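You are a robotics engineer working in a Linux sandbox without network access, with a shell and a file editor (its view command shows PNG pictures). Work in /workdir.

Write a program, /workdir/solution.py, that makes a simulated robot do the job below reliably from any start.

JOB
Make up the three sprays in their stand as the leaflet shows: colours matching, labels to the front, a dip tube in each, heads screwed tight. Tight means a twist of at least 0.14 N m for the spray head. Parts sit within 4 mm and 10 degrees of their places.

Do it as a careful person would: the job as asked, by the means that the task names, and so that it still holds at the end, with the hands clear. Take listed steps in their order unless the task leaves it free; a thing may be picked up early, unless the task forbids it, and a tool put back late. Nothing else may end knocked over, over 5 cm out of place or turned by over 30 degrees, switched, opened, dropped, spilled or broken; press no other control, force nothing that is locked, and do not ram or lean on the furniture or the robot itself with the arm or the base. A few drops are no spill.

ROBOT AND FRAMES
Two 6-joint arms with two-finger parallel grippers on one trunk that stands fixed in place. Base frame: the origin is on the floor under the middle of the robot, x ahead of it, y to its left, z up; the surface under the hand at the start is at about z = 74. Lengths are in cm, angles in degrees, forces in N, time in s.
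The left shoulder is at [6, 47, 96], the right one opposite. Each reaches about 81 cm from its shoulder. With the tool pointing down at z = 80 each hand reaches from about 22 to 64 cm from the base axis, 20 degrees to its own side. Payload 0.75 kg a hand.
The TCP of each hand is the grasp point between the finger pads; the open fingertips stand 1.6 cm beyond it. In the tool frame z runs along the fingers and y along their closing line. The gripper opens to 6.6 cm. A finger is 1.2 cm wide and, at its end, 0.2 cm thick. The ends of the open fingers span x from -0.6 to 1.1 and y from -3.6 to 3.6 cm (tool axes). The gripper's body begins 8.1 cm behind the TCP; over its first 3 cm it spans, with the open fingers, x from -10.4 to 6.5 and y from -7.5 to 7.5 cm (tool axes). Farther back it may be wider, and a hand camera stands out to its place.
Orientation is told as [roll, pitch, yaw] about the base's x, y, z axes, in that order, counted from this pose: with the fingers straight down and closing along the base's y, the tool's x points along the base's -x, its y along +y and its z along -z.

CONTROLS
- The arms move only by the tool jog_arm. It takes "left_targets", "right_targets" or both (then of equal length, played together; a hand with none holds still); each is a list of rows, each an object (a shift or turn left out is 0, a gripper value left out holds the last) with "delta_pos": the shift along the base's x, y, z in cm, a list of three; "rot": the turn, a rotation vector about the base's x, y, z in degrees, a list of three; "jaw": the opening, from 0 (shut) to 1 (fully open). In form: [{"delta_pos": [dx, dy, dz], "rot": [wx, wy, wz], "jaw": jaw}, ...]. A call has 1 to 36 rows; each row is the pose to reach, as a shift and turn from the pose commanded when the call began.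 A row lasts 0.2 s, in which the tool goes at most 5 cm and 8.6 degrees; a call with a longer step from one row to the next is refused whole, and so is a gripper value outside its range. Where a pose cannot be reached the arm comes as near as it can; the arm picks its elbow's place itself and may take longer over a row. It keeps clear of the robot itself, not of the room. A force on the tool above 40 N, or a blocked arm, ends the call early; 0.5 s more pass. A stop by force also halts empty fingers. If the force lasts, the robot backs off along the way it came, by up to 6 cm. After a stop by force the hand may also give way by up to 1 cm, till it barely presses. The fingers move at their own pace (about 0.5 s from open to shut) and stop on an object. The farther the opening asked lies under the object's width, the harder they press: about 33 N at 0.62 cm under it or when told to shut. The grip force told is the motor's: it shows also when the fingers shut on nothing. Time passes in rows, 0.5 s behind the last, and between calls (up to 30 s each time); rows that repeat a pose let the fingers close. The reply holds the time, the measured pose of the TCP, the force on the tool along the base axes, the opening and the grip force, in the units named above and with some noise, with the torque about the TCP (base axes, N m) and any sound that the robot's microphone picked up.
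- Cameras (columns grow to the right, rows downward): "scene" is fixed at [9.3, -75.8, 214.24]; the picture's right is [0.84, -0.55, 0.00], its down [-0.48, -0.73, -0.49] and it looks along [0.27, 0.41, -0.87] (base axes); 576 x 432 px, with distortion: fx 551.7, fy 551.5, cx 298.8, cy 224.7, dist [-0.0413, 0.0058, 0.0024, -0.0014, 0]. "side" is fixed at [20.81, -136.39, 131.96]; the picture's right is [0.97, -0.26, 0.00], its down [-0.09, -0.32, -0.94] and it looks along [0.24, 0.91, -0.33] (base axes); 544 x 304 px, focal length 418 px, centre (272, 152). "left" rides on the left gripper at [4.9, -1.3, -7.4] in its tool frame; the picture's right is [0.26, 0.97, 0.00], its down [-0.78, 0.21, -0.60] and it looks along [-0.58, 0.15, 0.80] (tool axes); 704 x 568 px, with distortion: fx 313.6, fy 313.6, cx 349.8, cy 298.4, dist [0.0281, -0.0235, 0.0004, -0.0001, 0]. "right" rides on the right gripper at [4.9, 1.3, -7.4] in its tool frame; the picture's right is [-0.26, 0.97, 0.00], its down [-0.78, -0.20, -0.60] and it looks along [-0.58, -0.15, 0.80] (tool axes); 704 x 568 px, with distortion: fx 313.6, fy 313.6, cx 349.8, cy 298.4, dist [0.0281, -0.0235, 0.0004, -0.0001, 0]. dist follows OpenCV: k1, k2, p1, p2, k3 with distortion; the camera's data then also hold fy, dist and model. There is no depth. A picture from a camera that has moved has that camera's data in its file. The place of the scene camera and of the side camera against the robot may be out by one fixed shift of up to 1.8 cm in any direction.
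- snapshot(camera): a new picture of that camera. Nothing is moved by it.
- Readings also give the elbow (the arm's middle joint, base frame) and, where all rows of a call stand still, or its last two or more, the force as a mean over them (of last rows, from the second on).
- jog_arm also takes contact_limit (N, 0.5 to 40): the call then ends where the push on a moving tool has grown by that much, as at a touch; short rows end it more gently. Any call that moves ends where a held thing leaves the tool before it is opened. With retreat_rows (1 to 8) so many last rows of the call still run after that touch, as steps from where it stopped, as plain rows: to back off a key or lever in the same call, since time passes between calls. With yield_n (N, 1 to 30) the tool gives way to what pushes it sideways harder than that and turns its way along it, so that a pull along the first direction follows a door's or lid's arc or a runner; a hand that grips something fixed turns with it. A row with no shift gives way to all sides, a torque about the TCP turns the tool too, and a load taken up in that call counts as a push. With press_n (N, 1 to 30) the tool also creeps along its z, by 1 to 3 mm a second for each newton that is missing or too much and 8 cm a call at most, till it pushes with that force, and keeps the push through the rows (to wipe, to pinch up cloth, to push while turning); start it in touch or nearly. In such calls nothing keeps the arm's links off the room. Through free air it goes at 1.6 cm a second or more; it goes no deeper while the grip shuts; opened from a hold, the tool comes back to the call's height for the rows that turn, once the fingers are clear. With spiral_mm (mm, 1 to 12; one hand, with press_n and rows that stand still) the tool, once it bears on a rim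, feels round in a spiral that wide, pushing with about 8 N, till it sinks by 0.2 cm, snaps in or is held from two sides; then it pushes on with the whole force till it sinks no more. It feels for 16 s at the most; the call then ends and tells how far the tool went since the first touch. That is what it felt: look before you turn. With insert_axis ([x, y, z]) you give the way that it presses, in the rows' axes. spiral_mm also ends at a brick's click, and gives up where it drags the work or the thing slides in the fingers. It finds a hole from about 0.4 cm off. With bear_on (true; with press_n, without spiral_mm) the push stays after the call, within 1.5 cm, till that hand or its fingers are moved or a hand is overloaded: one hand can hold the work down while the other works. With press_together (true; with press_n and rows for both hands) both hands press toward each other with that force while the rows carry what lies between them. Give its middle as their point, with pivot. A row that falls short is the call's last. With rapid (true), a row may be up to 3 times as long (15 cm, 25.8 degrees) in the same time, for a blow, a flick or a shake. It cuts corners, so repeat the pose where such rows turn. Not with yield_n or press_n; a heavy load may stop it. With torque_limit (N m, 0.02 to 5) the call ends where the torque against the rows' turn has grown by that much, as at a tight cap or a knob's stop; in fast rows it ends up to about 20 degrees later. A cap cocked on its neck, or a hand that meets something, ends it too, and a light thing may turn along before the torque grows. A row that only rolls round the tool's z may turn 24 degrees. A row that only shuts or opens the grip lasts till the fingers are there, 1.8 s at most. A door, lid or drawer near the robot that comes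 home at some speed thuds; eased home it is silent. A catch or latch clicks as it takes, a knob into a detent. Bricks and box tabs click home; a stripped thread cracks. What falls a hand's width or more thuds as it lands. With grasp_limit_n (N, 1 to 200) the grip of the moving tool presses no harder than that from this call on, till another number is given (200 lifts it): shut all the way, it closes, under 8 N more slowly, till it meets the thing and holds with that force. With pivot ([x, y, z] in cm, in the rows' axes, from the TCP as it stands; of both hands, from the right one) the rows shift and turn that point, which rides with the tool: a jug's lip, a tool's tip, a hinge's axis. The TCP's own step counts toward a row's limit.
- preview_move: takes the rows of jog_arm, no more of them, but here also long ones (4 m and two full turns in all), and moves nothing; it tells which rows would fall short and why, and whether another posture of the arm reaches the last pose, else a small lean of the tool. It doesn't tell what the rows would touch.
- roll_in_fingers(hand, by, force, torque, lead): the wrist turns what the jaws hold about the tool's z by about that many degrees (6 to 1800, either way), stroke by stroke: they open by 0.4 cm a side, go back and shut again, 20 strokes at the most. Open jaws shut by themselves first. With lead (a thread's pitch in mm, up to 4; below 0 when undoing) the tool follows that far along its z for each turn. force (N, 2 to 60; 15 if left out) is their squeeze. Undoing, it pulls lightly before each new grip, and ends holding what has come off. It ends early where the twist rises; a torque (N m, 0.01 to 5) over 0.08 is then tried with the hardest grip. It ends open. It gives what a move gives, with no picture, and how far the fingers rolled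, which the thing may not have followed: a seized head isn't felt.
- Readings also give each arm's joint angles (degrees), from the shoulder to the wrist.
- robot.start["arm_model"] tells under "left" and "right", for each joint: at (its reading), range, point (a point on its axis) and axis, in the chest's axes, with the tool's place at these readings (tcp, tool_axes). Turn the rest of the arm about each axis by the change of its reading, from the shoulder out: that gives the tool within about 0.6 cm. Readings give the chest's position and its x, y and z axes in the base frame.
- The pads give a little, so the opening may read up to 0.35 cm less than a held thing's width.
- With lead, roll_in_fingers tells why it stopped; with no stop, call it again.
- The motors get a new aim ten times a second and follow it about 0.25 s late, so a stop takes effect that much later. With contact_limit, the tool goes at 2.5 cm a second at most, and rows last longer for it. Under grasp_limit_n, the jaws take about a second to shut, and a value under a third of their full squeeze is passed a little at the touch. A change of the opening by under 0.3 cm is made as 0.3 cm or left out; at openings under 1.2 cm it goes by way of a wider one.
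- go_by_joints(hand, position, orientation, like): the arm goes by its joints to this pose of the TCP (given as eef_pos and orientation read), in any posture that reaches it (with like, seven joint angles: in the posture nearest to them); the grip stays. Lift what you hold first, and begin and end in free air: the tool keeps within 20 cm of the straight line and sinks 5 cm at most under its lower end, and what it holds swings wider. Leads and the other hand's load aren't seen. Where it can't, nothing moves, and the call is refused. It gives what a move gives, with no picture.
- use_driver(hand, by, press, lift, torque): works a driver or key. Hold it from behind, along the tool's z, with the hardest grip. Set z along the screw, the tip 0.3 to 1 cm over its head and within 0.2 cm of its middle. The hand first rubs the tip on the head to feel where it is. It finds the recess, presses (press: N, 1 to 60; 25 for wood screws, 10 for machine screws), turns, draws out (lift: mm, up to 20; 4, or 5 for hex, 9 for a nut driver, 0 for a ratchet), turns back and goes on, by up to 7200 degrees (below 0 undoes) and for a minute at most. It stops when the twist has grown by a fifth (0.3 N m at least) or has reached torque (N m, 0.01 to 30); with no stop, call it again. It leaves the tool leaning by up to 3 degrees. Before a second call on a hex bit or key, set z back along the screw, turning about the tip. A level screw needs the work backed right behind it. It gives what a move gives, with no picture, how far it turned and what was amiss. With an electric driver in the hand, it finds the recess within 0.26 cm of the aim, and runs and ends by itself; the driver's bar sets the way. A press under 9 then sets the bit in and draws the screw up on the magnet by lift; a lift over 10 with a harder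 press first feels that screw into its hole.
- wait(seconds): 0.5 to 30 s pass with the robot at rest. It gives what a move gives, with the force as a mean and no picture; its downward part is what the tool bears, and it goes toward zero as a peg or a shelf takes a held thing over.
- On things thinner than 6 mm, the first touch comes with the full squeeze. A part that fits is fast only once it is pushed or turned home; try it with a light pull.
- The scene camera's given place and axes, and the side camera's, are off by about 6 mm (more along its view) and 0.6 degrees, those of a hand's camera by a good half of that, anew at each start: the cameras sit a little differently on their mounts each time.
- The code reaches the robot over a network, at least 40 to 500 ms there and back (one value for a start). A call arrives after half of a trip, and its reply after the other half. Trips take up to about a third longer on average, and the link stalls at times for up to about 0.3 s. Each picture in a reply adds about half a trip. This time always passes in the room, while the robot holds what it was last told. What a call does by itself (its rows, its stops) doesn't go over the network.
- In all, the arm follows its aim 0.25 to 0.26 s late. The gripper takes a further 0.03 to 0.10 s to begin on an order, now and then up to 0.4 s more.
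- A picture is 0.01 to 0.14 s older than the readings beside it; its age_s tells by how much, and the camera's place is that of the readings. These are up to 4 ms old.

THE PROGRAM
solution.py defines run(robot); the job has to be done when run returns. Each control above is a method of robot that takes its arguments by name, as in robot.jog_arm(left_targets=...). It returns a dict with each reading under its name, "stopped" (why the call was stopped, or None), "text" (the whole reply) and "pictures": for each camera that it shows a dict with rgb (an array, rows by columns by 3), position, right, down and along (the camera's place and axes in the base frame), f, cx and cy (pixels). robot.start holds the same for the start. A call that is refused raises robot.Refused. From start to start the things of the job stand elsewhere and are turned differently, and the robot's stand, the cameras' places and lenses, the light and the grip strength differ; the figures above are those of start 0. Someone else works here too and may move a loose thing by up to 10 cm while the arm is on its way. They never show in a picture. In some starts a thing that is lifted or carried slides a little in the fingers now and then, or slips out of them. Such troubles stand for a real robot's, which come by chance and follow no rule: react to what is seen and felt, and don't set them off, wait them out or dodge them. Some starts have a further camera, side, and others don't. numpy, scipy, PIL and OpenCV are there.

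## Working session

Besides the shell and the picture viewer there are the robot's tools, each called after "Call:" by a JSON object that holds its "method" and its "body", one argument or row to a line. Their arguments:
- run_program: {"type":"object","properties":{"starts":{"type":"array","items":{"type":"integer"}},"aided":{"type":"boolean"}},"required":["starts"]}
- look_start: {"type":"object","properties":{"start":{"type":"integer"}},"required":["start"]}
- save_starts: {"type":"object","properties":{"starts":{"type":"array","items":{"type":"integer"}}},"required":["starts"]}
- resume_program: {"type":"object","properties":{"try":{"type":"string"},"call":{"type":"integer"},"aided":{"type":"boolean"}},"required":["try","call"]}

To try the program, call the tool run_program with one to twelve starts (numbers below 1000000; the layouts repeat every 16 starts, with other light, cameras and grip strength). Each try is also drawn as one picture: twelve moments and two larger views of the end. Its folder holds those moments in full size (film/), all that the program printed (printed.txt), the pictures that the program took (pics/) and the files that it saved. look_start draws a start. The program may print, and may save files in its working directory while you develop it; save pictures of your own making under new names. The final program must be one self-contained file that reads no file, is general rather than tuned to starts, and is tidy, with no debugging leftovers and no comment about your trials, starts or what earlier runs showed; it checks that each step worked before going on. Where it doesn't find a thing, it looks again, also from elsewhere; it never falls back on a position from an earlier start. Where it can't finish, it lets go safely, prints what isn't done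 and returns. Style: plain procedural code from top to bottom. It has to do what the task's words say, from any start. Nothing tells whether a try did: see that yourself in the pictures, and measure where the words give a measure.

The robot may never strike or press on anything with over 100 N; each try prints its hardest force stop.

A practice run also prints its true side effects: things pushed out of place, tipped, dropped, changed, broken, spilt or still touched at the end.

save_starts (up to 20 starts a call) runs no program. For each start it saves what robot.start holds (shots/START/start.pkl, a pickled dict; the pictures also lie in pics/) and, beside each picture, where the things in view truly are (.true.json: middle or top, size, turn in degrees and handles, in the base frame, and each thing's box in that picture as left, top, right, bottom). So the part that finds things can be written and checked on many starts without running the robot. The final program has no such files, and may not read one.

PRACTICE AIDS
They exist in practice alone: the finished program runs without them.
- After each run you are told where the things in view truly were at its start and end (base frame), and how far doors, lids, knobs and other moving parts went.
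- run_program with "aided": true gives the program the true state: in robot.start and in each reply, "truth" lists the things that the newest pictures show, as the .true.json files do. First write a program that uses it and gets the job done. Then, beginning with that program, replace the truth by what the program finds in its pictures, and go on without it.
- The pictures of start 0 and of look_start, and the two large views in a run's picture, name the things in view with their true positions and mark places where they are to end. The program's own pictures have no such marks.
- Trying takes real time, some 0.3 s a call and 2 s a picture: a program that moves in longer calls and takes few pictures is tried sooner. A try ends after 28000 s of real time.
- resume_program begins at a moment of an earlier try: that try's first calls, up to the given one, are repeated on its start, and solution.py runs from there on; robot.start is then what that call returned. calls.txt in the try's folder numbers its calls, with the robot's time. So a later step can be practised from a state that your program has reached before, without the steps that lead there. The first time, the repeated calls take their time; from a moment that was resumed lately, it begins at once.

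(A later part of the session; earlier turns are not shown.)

View /workdir/m.png

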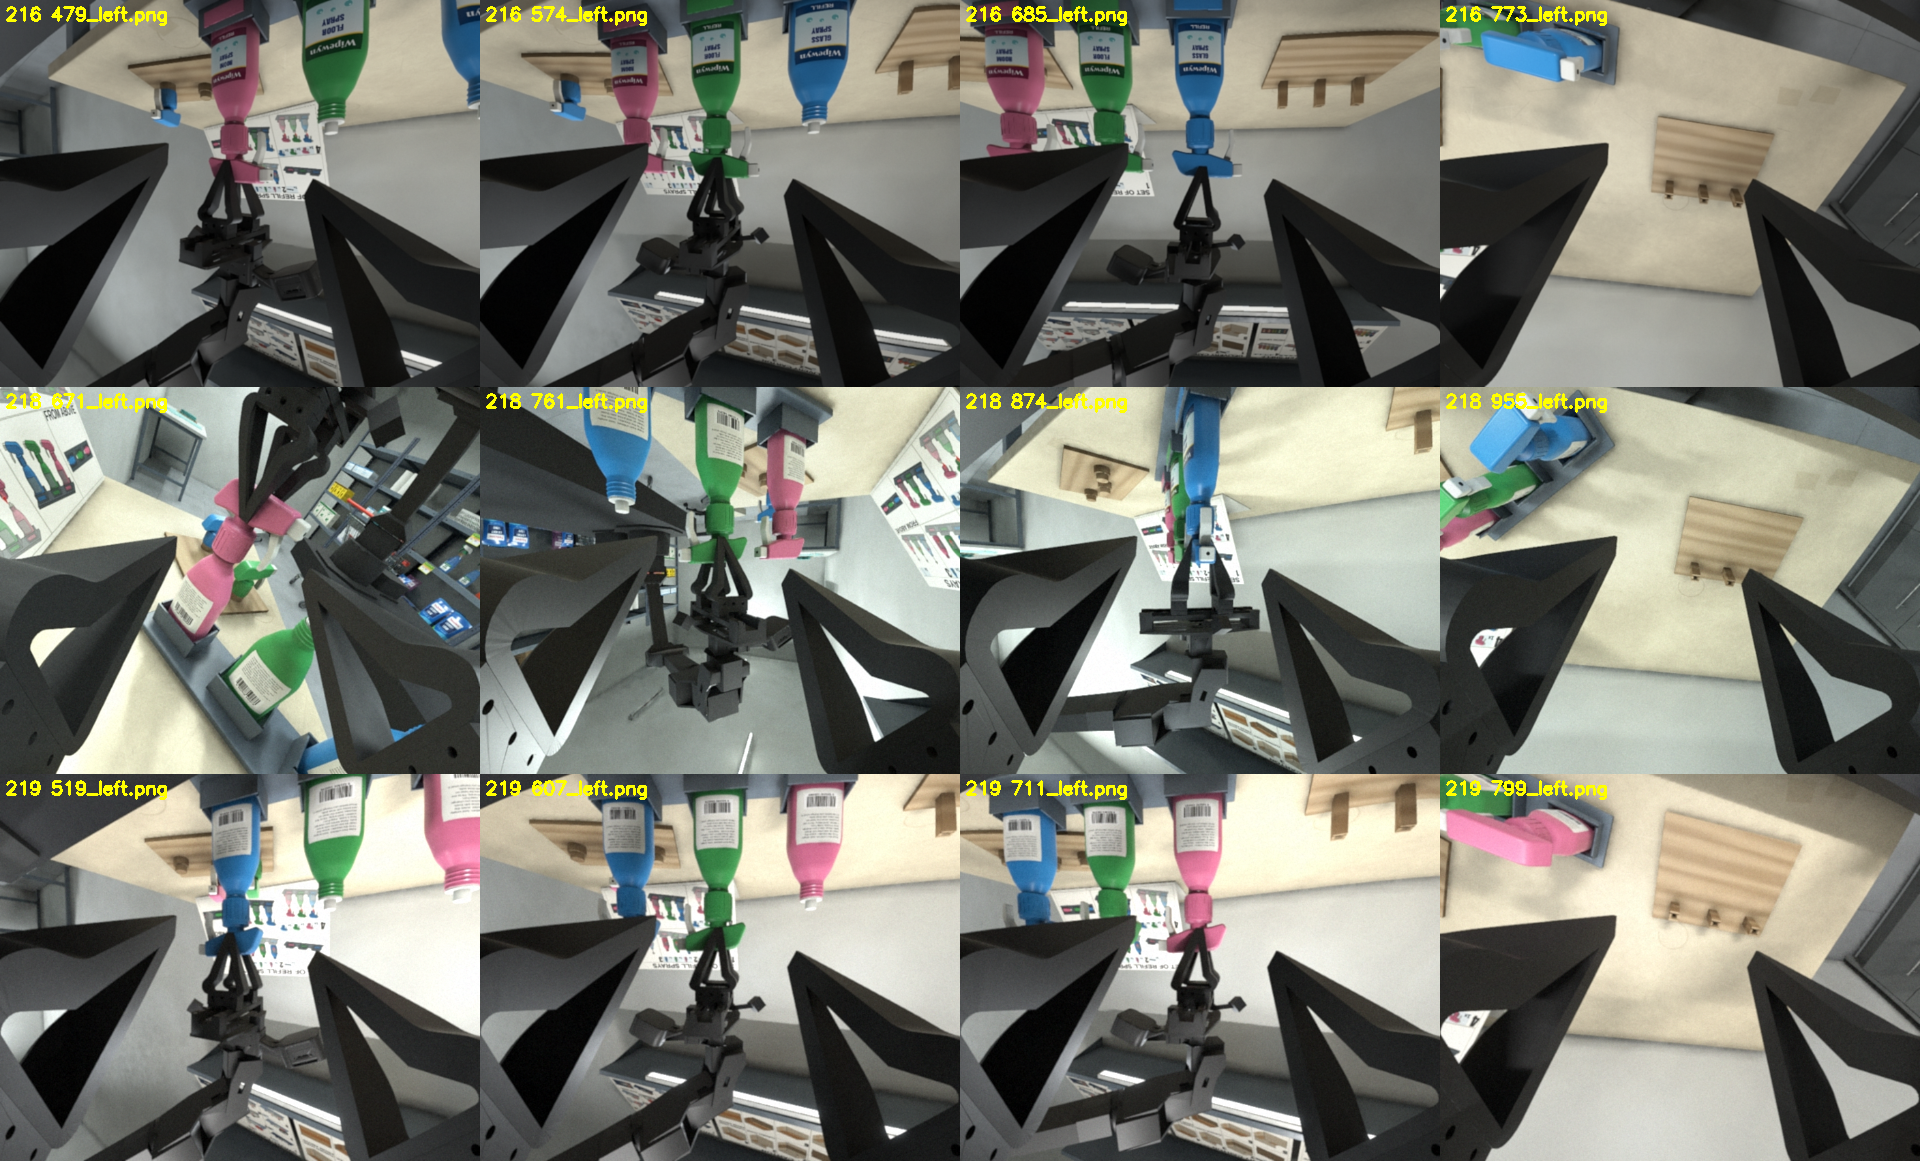

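Call:
{"method": "run_program", "body": {
  "starts": [214,221,222,223,224,225,226,227,228,230,233,234]
}}

```text
start 214: the program ran to its end; ended at 1299 s after 719 calls; force stops 0; side effects: none; picture: runs/031_start214/film.png
truly, at the start (base frame, cm): spray stand middle [44.3, -8.1, 76.1], turned -94.0 degrees; refill bottle middle [38.9, 3.8, 76.3], turned 169.0 degrees; dip tube middle [47.1, 30.7, 82.0], turned 88.0 degrees; refill bottle middle [41.0, 30.8, 81.9], turned 31.0 degrees; dip tube middle [46.8, 23.2, 82.0], turned 88.0 degrees; refill bottle middle [37.6, 23.7, 81.9], turned 3.0 degrees; dip tube middle [46.7, 15.9, 82.0], turned 88.0 degrees; spray head middle [29.8, -53.7, 79.7], turned -21.0 degrees; spray head middle [35.2, -39.5, 79.7], turned -21.0 degrees; spray head middle [34.4, -47.3, 79.7], turned -21.0 degrees; bottle and tube board middle [41.4, 23.5, 77.0], turned -92.0 degrees
truly, at the end (base frame, cm): spray stand middle [30.7, -10.8, 76.1], turned -99.0 degrees; refill bottle middle [32.5, 0.3, 82.3], turned -105.0 degrees; dip tube middle [32.5, 0.3, 83.4], turned -105.0 degrees; refill bottle middle [30.7, -10.7, 82.3], turned -105.0 degrees; dip tube middle [30.7, -10.6, 83.4], turned -105.0 degrees; refill bottle middle [28.9, -21.8, 82.3], turned -105.0 degrees; dip tube middle [28.8, -21.9, 83.4], turned 13.0 degrees; spray head middle [32.7, 1.2, 91.3], turned -101.0 degrees; spray head middle [30.9, -9.9, 91.3], turned -102.0 degrees; spray head middle [29.1, -21.0, 91.3], turned -107.0 degrees; spray head board middle [34.2, -47.2, 75.7], turned -111.0 degrees; bottle and tube board middle [41.4, 23.5, 77.0], turned -92.0 degrees
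The three sprays are made up.

start 221: the program ran to its end; ended at 1046 s after 692 calls; force stops 0; side effects: none; picture: runs/031_start221/film.png
truly, at the start (base frame, cm): spray stand middle [42.4, -6.0, 76.1], turned -94.0 degrees; refill bottle middle [35.2, 15.4, 81.9], turned -95.0 degrees; dip tube middle [47.1, 31.2, 82.0], turned 86.0 degrees; refill bottle middle [40.0, 34.9, 81.9], turned 140.0 degrees; dip tube middle [46.6, 23.7, 82.0], turned 86.0 degrees; refill bottle middle [37.4, 24.5, 81.9], turned 1.0 degrees; dip tube middle [46.3, 16.5, 82.0], turned 86.0 degrees; spray head middle [37.8, -47.1, 79.7], turned 17.0 degrees; spray head middle [33.5, -32.5, 79.7], turned 17.0 degrees; spray head middle [37.6, -39.2, 79.7], turned 17.0 degrees; bottle and tube board middle [41.2, 24.2, 77.0], turned -94.0 degrees; spray head board middle [37.4, -39.2, 75.7], turned -73.0 degrees
truly, at the end (base frame, cm): spray stand middle [29.1, -8.6, 76.1], turned -97.0 degrees; refill bottle middle [30.4, 2.5, 82.3], turned -102.0 degrees; dip tube middle [30.5, 2.5, 83.4], turned -96.0 degrees; refill bottle middle [29.1, -8.6, 82.3], turned -103.0 degrees; dip tube middle [29.2, -8.5, 83.4], turned -71.0 degrees; refill bottle middle [27.8, -19.7, 82.3], turned -103.0 degrees; dip tube middle [27.8, -19.6, 83.4], turned 85.0 degrees; spray head middle [30.5, 3.4, 91.3], turned -94.0 degrees; spray head middle [29.2, -7.7, 91.3], turned -100.0 degrees; spray head middle [27.9, -18.8, 91.3], turned -99.0 degrees; spray head board middle [37.4, -39.3, 75.7], turned -74.0 degrees; bottle and tube board middle [41.2, 24.2, 77.0], turned -94.0 degrees; spray leaflet middle [65.1, -44.3, 87.3], turned -100.0 degrees
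The three sprays are made up.

start 222: the program ran to its end; ended at 1064 s after 744 calls; force stops 0; side effects: none; picture: runs/031_start222/film.png
truly, at the start (base frame, cm): spray stand middle [45.7, -2.3, 76.1], turned 14.0 degrees; refill bottle middle [35.3, 19.7, 81.9], turned -13.0 degrees; dip tube middle [42.7, 35.8, 82.0], turned 97.0 degrees; refill bottle middle [31.1, 38.4, 81.9], turned -157.0 degrees; dip tube middle [43.6, 28.3, 82.0], turned 97.0 degrees; refill bottle middle [33.1, 31.0, 81.9], turned 98.0 degrees; dip tube middle [44.7, 21.1, 82.0], turned 97.0 degrees; spray head middle [39.6, -39.1, 79.7], turned 18.0 degrees; spray head middle [34.9, -24.6, 79.7], turned 18.0 degrees; spray head middle [39.2, -31.2, 79.7], turned 18.0 degrees; bottle and tube board middle [38.2, 27.8, 77.0], turned -83.0 degrees; spray head board middle [39.0, -31.3, 75.7], turned -72.0 degrees
truly, at the end (base frame, cm): spray stand middle [37.3, -8.3, 76.1], turned -34.0 degrees; refill bottle middle [27.9, -2.1, 82.3], turned -39.0 degrees; dip tube middle [27.9, -2.1, 83.4], turned -41.0 degrees; refill bottle middle [37.2, -8.3, 82.3], turned -39.0 degrees; dip tube middle [37.2, -8.4, 83.4], turned -100.0 degrees; refill bottle middle [46.6, -14.5, 82.3], turned -39.0 degrees; dip tube middle [46.5, -14.5, 83.4], turned 113.0 degrees; spray head middle [27.2, -1.6, 91.3], turned -37.0 degrees; spray head middle [36.5, -7.8, 91.3], turned -35.0 degrees; spray head middle [45.9, -14.0, 91.3], turned -35.0 degrees; spray head board middle [38.9, -31.3, 75.7], turned -72.0 degrees; bottle and tube board middle [38.2, 27.8, 77.0], turned -83.0 degrees
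The three sprays are made up.

start 223: the program ran to its end; ended at 1181 s after 705 calls; force stops 0; side effects: none; picture: runs/031_start223/film.png
truly, at the start (base frame, cm): spray stand middle [42.5, -7.5, 76.1], turned -97.0 degrees; refill bottle middle [33.2, 13.5, 81.9], turned -127.0 degrees; dip tube middle [47.3, 30.1, 82.0], turned 83.0 degrees; refill bottle middle [41.2, 33.0, 81.9], turned 173.0 degrees; dip tube middle [46.4, 22.7, 82.0], turned 83.0 degrees; refill bottle middle [39.3, 23.7, 81.9], turned -59.0 degrees; dip tube middle [45.8, 15.4, 82.0], turned 83.0 degrees; spray head middle [32.5, -51.6, 79.7], turned -9.0 degrees; spray head middle [35.0, -36.6, 79.7], turned -9.0 degrees; spray head middle [35.8, -44.5, 79.7], turned -9.0 degrees; bottle and tube board middle [41.1, 23.4, 77.0], turned -97.0 degrees; spray head board middle [35.6, -44.4, 75.7], turned -99.0 degrees; spray leaflet middle [62.2, -39.3, 87.3], turned -106.0 degrees
truly, at the end (base frame, cm): spray stand middle [28.9, -9.8, 76.1], turned -103.0 degrees; refill bottle middle [31.3, 1.0, 82.3], turned -108.0 degrees; dip tube middle [28.8, -9.7, 83.4], turned -117.0 degrees; refill bottle middle [28.9, -9.8, 82.3], turned -109.0 degrees; dip tube middle [31.3, 1.1, 83.4], turned 54.0 degrees; refill bottle middle [26.4, -20.7, 82.3], turned -109.0 degrees; dip tube middle [26.3, -20.7, 83.4], turned 83.0 degrees; spray head middle [31.6, 1.9, 91.3], turned -104.0 degrees; spray head middle [29.1, -8.9, 91.3], turned -103.0 degrees; spray head middle [26.7, -19.9, 91.3], turned -109.0 degrees; spray head board middle [35.6, -44.4, 75.7], turned -99.0 degrees; bottle and tube board middle [41.1, 23.4, 77.0], turned -97.0 degrees; spray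 leaflet middle [62.2, -39.3, 87.3], turned -106.0 degrees
The three sprays are made up.

start 224: the program ran to its end; ended at 1060 s after 720 calls; force stops 0; side effects: none; picture: runs/031_start224/film.png
truly, at the start (base frame, cm): spray stand middle [45.6, -13.0, 76.1], turned -88.0 degrees; refill bottle middle [40.7, 10.7, 81.9], turned 176.0 degrees; dip tube middle [45.9, 26.6, 82.0], turned 92.0 degrees; refill bottle middle [39.0, 29.7, 81.9], turned -164.0 degrees; dip tube middle [46.2, 19.1, 82.0], turned 92.0 degrees; refill bottle middle [37.0, 18.9, 81.9], turned 7.0 degrees; dip tube middle [46.7, 11.9, 82.0], turned 92.0 degrees; spray head middle [33.7, -51.6, 79.7], turned -34.0 degrees; spray head middle [42.1, -39.0, 79.7], turned -34.0 degrees; spray head middle [39.6, -46.4, 79.7], turned -34.0 degrees; bottle and tube board middle [40.8, 19.1, 77.0], turned -88.0 degrees; spray head board middle [39.5, -46.3, 75.7], turned -124.0 degrees
truly, at the end (base frame, cm): spray stand middle [38.1, -11.9, 76.1], turned -61.0 degrees; refill bottle middle [32.7, -2.1, 82.3], turned -67.0 degrees; dip tube middle [32.6, -2.1, 83.4], turned 37.0 degrees; refill bottle middle [38.1, -11.9, 82.3], turned -67.0 degrees; dip tube middle [38.0, -11.9, 83.4], turned 110.0 degrees; refill bottle middle [43.4, -21.7, 82.3], turned -67.0 degrees; dip tube middle [43.3, -21.7, 83.4], turned 105.0 degrees; spray head middle [32.3, -1.3, 91.3], turned -61.0 degrees; spray head middle [37.7, -11.1, 91.3], turned -63.0 degrees; spray head middle [43.1, -20.9, 91.3], turned -65.0 degrees; spray head board middle [39.4, -46.3, 75.7], turned -124.0 degrees; bottle and tube board middle [40.8, 19.1, 77.0], turned -88.0 degrees
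The three sprays are made up.

start 225: the program ran to its end; ended at 1211 s after 772 calls; force stops 0; side effects: none; picture: runs/031_start225/film.png
truly, at the start (base frame, cm): spray stand middle [51.3, -7.5, 76.1], turned -96.0 degrees; refill bottle middle [47.5, 17.6, 81.9], turned -25.0 degrees; dip tube middle [58.0, 31.8, 82.0], turned 85.0 degrees; refill bottle middle [44.2, 32.4, 81.9], turned -28.0 degrees; dip tube middle [57.3, 24.4, 82.0], turned 85.0 degrees; refill bottle middle [52.6, 32.6, 81.9], turned -75.0 degrees; dip tube middle [57.0, 17.1, 82.0], turned 85.0 degrees; spray head middle [45.3, -44.6, 79.7], turned 0.0 degrees; spray head middle [45.3, -29.4, 79.7], turned 0.0 degrees; spray head middle [47.3, -37.0, 79.7], turned 0.0 degrees; spray head board middle [47.2, -37.0, 75.7], turned -90.0 degrees
truly, at the end (base frame, cm): spray stand middle [34.4, -13.9, 76.1], turned -91.0 degrees; refill bottle middle [34.6, -2.7, 82.3], turned -96.0 degrees; dip tube middle [34.6, -2.6, 83.4], turned -30.0 degrees; refill bottle middle [34.4, -13.8, 82.3], turned -97.0 degrees; dip tube middle [34.4, -14.0, 83.4], turned -97.0 degrees; refill bottle middle [34.2, -25.1, 82.3], turned -97.0 degrees; dip tube middle [34.2, -25.0, 83.4], turned 100.0 degrees; spray head middle [34.7, -1.8, 91.3], turned -93.0 degrees; spray head middle [34.5, -13.0, 91.3], turned -93.0 degrees; spray head middle [34.3, -24.2, 91.3], turned -93.0 degrees; spray head board middle [47.1, -37.1, 75.7], turned -90.0 degrees
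The three sprays are made up.

start 226: the program ran to its end; ended at 1065 s after 704 calls; force stops 0; side effects: none; picture: runs/031_start226/film.png
truly, at the start (base frame, cm): spray stand middle [41.8, -18.4, 76.1], turned -88.0 degrees; refill bottle middle [32.6, 2.7, 81.9], turned 86.0 degrees; dip tube middle [45.2, 18.4, 82.0], turned 85.0 degrees; refill bottle middle [36.1, 19.5, 81.9], turned 155.0 degrees; dip tube middle [44.6, 10.9, 82.0], turned 85.0 degrees; refill bottle middle [35.5, 11.8, 81.9], turned 0.0 degrees; dip tube middle [44.3, 3.7, 82.0], turned 85.0 degrees; spray head middle [26.7, -62.4, 79.7], turned -32.0 degrees; spray head middle [34.9, -49.5, 79.7], turned -32.0 degrees; spray head middle [32.5, -57.0, 79.7], turned -32.0 degrees; bottle and tube board middle [39.2, 11.5, 77.0], turned -95.0 degrees
truly, at the end (base frame, cm): spray stand middle [32.2, -15.4, 76.1], turned -63.0 degrees; refill bottle middle [27.0, -5.5, 82.3], turned -68.0 degrees; dip tube middle [27.0, -5.5, 83.4], turned 13.0 degrees; refill bottle middle [32.1, -15.4, 82.3], turned -68.0 degrees; dip tube middle [32.1, -15.5, 83.4], turned 101.0 degrees; refill bottle middle [37.3, -25.3, 82.3], turned -68.0 degrees; dip tube middle [37.3, -25.4, 83.4], turned 58.0 degrees; spray head middle [26.6, -4.8, 91.3], turned -63.0 degrees; spray head middle [31.8, -14.6, 91.3], turned -64.0 degrees; spray head middle [36.9, -24.6, 91.3], turned -63.0 degrees; spray head board middle [32.3, -57.0, 75.7], turned -122.0 degrees; spray leaflet middle [60.9, -56.4, 87.3], turned -91.0 degrees
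The three sprays are made up.

start 227: the program ran to its end; ended at 1352 s after 794 calls; force stops 0; side effects: none; picture: runs/031_start227/film.png
truly, at the start (base frame, cm): spray stand middle [50.1, -2.8, 76.1], turned -87.0 degrees; refill bottle middle [47.3, 18.3, 81.9], turned -62.0 degrees; dip tube middle [50.4, 35.7, 82.0], turned 100.0 degrees; refill bottle middle [29.3, 43.6, 75.9], turned 47.0 degrees; dip tube middle [51.8, 28.3, 82.0], turned 100.0 degrees; refill bottle middle [42.7, 26.8, 81.9], turned 15.0 degrees; dip tube middle [53.3, 21.2, 82.0], turned 100.0 degrees; spray head middle [52.6, -48.5, 79.7], turned 25.0 degrees; spray head middle [46.2, -34.7, 79.7], turned 25.0 degrees; spray head middle [51.2, -40.8, 79.7], turned 25.0 degrees; bottle and tube board middle [46.5, 27.5, 77.0], turned -80.0 degrees; spray head board middle [51.1, -40.8, 75.7], turned -65.0 degrees
truly, at the end (base frame, cm): spray stand middle [31.5, -9.6, 76.1], turned -85.0 degrees; refill bottle middle [30.5, 1.6, 82.3], turned -91.0 degrees; dip tube middle [30.5, 1.7, 83.4], turned 47.0 degrees; refill bottle middle [31.5, -9.6, 82.3], turned -91.0 degrees; dip tube middle [31.5, -9.7, 83.4], turned 55.0 degrees; refill bottle middle [32.5, -20.8, 82.3], turned -91.0 degrees; dip tube middle [32.5, -20.7, 83.4], turned 109.0 degrees; spray head middle [30.5, 2.5, 91.3], turned -89.0 degrees; spray head middle [31.5, -8.7, 91.3], turned -89.0 degrees; spray head middle [32.5, -19.9, 91.3], turned -86.0 degrees; spray head board middle [51.1, -40.8, 75.7], turned -65.0 degrees; bottle and tube board middle [46.5, 27.5, 77.0], turned -80.0 degrees
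Trouble: the green bottle is not where it was
The three sprays are made up.

start 228: the program ran to its end; ended at 1316 s after 741 calls; force stops 0; side effects: none; picture: runs/031_start228/film.png
truly, at the start (base frame, cm): spray stand middle [53.0, 9.2, 76.1], turned 11.0 degrees; refill bottle middle [47.7, 21.5, 81.9], turned 0.0 degrees; dip tube middle [53.9, 38.4, 82.0], turned 90.0 degrees; refill bottle middle [40.7, 40.7, 81.9], turned 88.0 degrees; dip tube middle [53.9, 30.9, 82.0], turned 90.0 degrees; refill bottle middle [47.6, 28.7, 81.9], turned 59.0 degrees; dip tube middle [54.2, 23.7, 82.0], turned 90.0 degrees; spray head middle [51.0, -39.7, 79.7], turned 26.0 degrees; spray head middle [44.4, -26.0, 79.7], turned 26.0 degrees; spray head middle [49.5, -32.0, 79.7], turned 26.0 degrees; bottle and tube board middle [48.5, 31.0, 77.0], turned -90.0 degrees; spray head board middle [49.3, -32.0, 75.7], turned -64.0 degrees
truly, at the end (base frame, cm): spray stand middle [34.9, -4.4, 76.1], turned 89.0 degrees; refill bottle middle [34.6, -15.6, 82.3], turned 83.0 degrees; dip tube middle [35.2, 6.7, 83.4], turned 47.0 degrees; refill bottle middle [34.9, -4.4, 82.3], turned 83.0 degrees; dip tube middle [34.9, -4.3, 83.4], turned -39.0 degrees; refill bottle middle [35.1, 6.7, 82.3], turned 83.0 degrees; dip tube middle [34.7, -15.6, 83.4], turned -92.0 degrees; spray head middle [34.6, -16.4, 91.3], turned 90.0 degrees; spray head middle [34.9, -5.3, 91.3], turned 89.0 degrees; spray head middle [35.1, 5.8, 91.3], turned 88.0 degrees; spray head board middle [49.3, -32.0, 75.7], turned -64.0 degrees; bottle and tube board middle [48.5, 31.0, 77.0], turned -90.0 degrees
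The three sprays are made up.

start 230: the program ran to its end; ended at 1268 s after 756 calls; force stops 0; side effects: none; picture: runs/031_start230/film.png
truly, at the start (base frame, cm): spray stand middle [44.3, -8.1, 76.1], turned -94.0 degrees; refill bottle middle [38.9, 3.8, 76.3], turned 169.0 degrees; dip tube middle [47.1, 30.7, 82.0], turned 88.0 degrees; refill bottle middle [41.0, 30.8, 81.9], turned 31.0 degrees; dip tube middle [46.8, 23.2, 82.0], turned 88.0 degrees; refill bottle middle [37.6, 23.7, 81.9], turned 3.0 degrees; dip tube middle [46.7, 15.9, 82.0], turned 88.0 degrees; spray head middle [29.8, -53.7, 79.7], turned -21.0 degrees; spray head middle [35.2, -39.5, 79.7], turned -21.0 degrees; spray head middle [34.4, -47.3, 79.7], turned -21.0 degrees; bottle and tube board middle [41.4, 23.5, 77.0], turned -92.0 degrees; spray head board middle [34.3, -47.2, 75.7], turned -111.0 degrees
truly, at the end (base frame, cm): spray stand middle [31.0, -10.5, 76.1], turned -99.0 degrees; refill bottle middle [32.8, 0.7, 82.3], turned -105.0 degrees; dip tube middle [32.8, 0.7, 83.4], turned -91.0 degrees; refill bottle middle [31.0, -10.4, 82.3], turned -105.0 degrees; dip tube middle [31.1, -10.5, 83.4], turned 6.0 degrees; refill bottle middle [29.2, -21.5, 82.3], turned -103.0 degrees; dip tube middle [29.4, -21.5, 83.4], turned 80.0 degrees; spray head middle [33.0, 1.5, 91.3], turned -101.0 degrees; spray head middle [31.2, -9.6, 91.3], turned -104.0 degrees; spray head middle [29.3, -20.6, 91.3], turned -94.0 degrees; spray head board middle [34.1, -47.3, 75.7], turned -111.0 degrees; bottle and tube board middle [41.3, 23.6, 77.0], turned -92.0 degrees
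The three sprays are made up.

start 233: the program ran to its end; ended at 1439 s after 794 calls; force stops 0; side effects: none; picture: runs/031_start233/film.png
truly, at the start (base frame, cm): spray stand middle [43.2, -25.0, 76.1], turned 151.0 degrees; refill bottle middle [41.0, 1.8, 81.9], turned 25.0 degrees; dip tube middle [53.8, 16.3, 82.0], turned 85.0 degrees; refill bottle middle [44.8, 30.6, 75.9], turned -8.0 degrees; dip tube middle [53.1, 8.8, 82.0], turned 85.0 degrees; refill bottle middle [31.0, -0.9, 75.9], turned -88.0 degrees; dip tube middle [52.8, 1.6, 82.0], turned 85.0 degrees; spray head middle [37.7, -58.5, 79.7], turned 21.0 degrees; spray head middle [32.2, -44.3, 79.7], turned 21.0 degrees; spray head middle [36.8, -50.7, 79.7], turned 21.0 degrees; spray head board middle [36.7, -50.7, 75.7], turned -69.0 degrees
truly, at the end (base frame, cm): spray stand middle [39.8, -13.1, 76.1], turned 118.0 degrees; refill bottle middle [45.0, -22.9, 82.3], turned 112.0 degrees; dip tube middle [39.9, -13.0, 83.4], turned -92.0 degrees; refill bottle middle [39.7, -13.0, 82.3], turned 112.0 degrees; dip tube middle [45.1, -23.0, 83.4], turned -86.0 degrees; refill bottle middle [34.5, -3.1, 82.3], turned 112.0 degrees; dip tube middle [34.5, -3.2, 83.4], turned 12.0 degrees; spray head middle [45.4, -23.7, 91.3], turned 118.0 degrees; spray head middle [40.1, -13.8, 91.3], turned 117.0 degrees; spray head middle [34.8, -3.9, 91.3], turned 114.0 degrees; spray head board middle [36.6, -50.8, 75.7], turned -69.0 degrees
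The three sprays are made up.

start 234: the program ran to its end; ended at 1377 s after 851 calls; force stops 0; side effects: none; picture: runs/031_start234/film.png
truly, at the start (base frame, cm): spray stand middle [49.5, -0.4, 76.1], turned -84.0 degrees; refill bottle middle [28.8, 13.3, 75.9], turned -74.0 degrees; dip tube middle [48.2, 38.4, 82.0], turned 95.0 degrees; refill bottle middle [39.4, 41.5, 81.9], turned 119.0 degrees; dip tube middle [48.8, 31.0, 82.0], turned 95.0 degrees; refill bottle middle [44.2, 32.2, 81.9], turned 93.0 degrees; dip tube middle [49.6, 23.8, 82.0], turned 95.0 degrees; spray head middle [45.0, -43.1, 79.7], turned 26.0 degrees; spray head middle [38.4, -29.4, 79.7], turned 26.0 degrees; spray head middle [43.5, -35.4, 79.7], turned 26.0 degrees; bottle and tube board middle [43.4, 30.7, 77.0], turned -85.0 degrees
truly, at the end (base frame, cm): spray stand middle [41.5, -9.2, 76.1], turned -47.0 degrees; refill bottle middle [33.8, -1.0, 82.3], turned -52.0 degrees; dip tube middle [33.9, -1.0, 83.4], turned -42.0 degrees; refill bottle middle [41.4, -9.1, 82.3], turned -52.0 degrees; dip tube middle [41.4, -9.1, 83.4], turned -64.0 degrees; refill bottle middle [49.1, -17.3, 82.3], turned -53.0 degrees; dip tube middle [49.2, -17.3, 83.4], turned -38.0 degrees; spray head middle [33.2, -0.3, 91.3], turned -48.0 degrees; spray head middle [40.8, -8.5, 91.3], turned -47.0 degrees; spray head middle [48.5, -16.6, 91.3], turned -49.0 degrees; spray head board middle [43.3, -35.5, 75.7], turned -64.0 degrees; bottle and tube board middle [43.4, 30.7, 77.0], turned -85.0 degrees
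The three sprays are made up.
```

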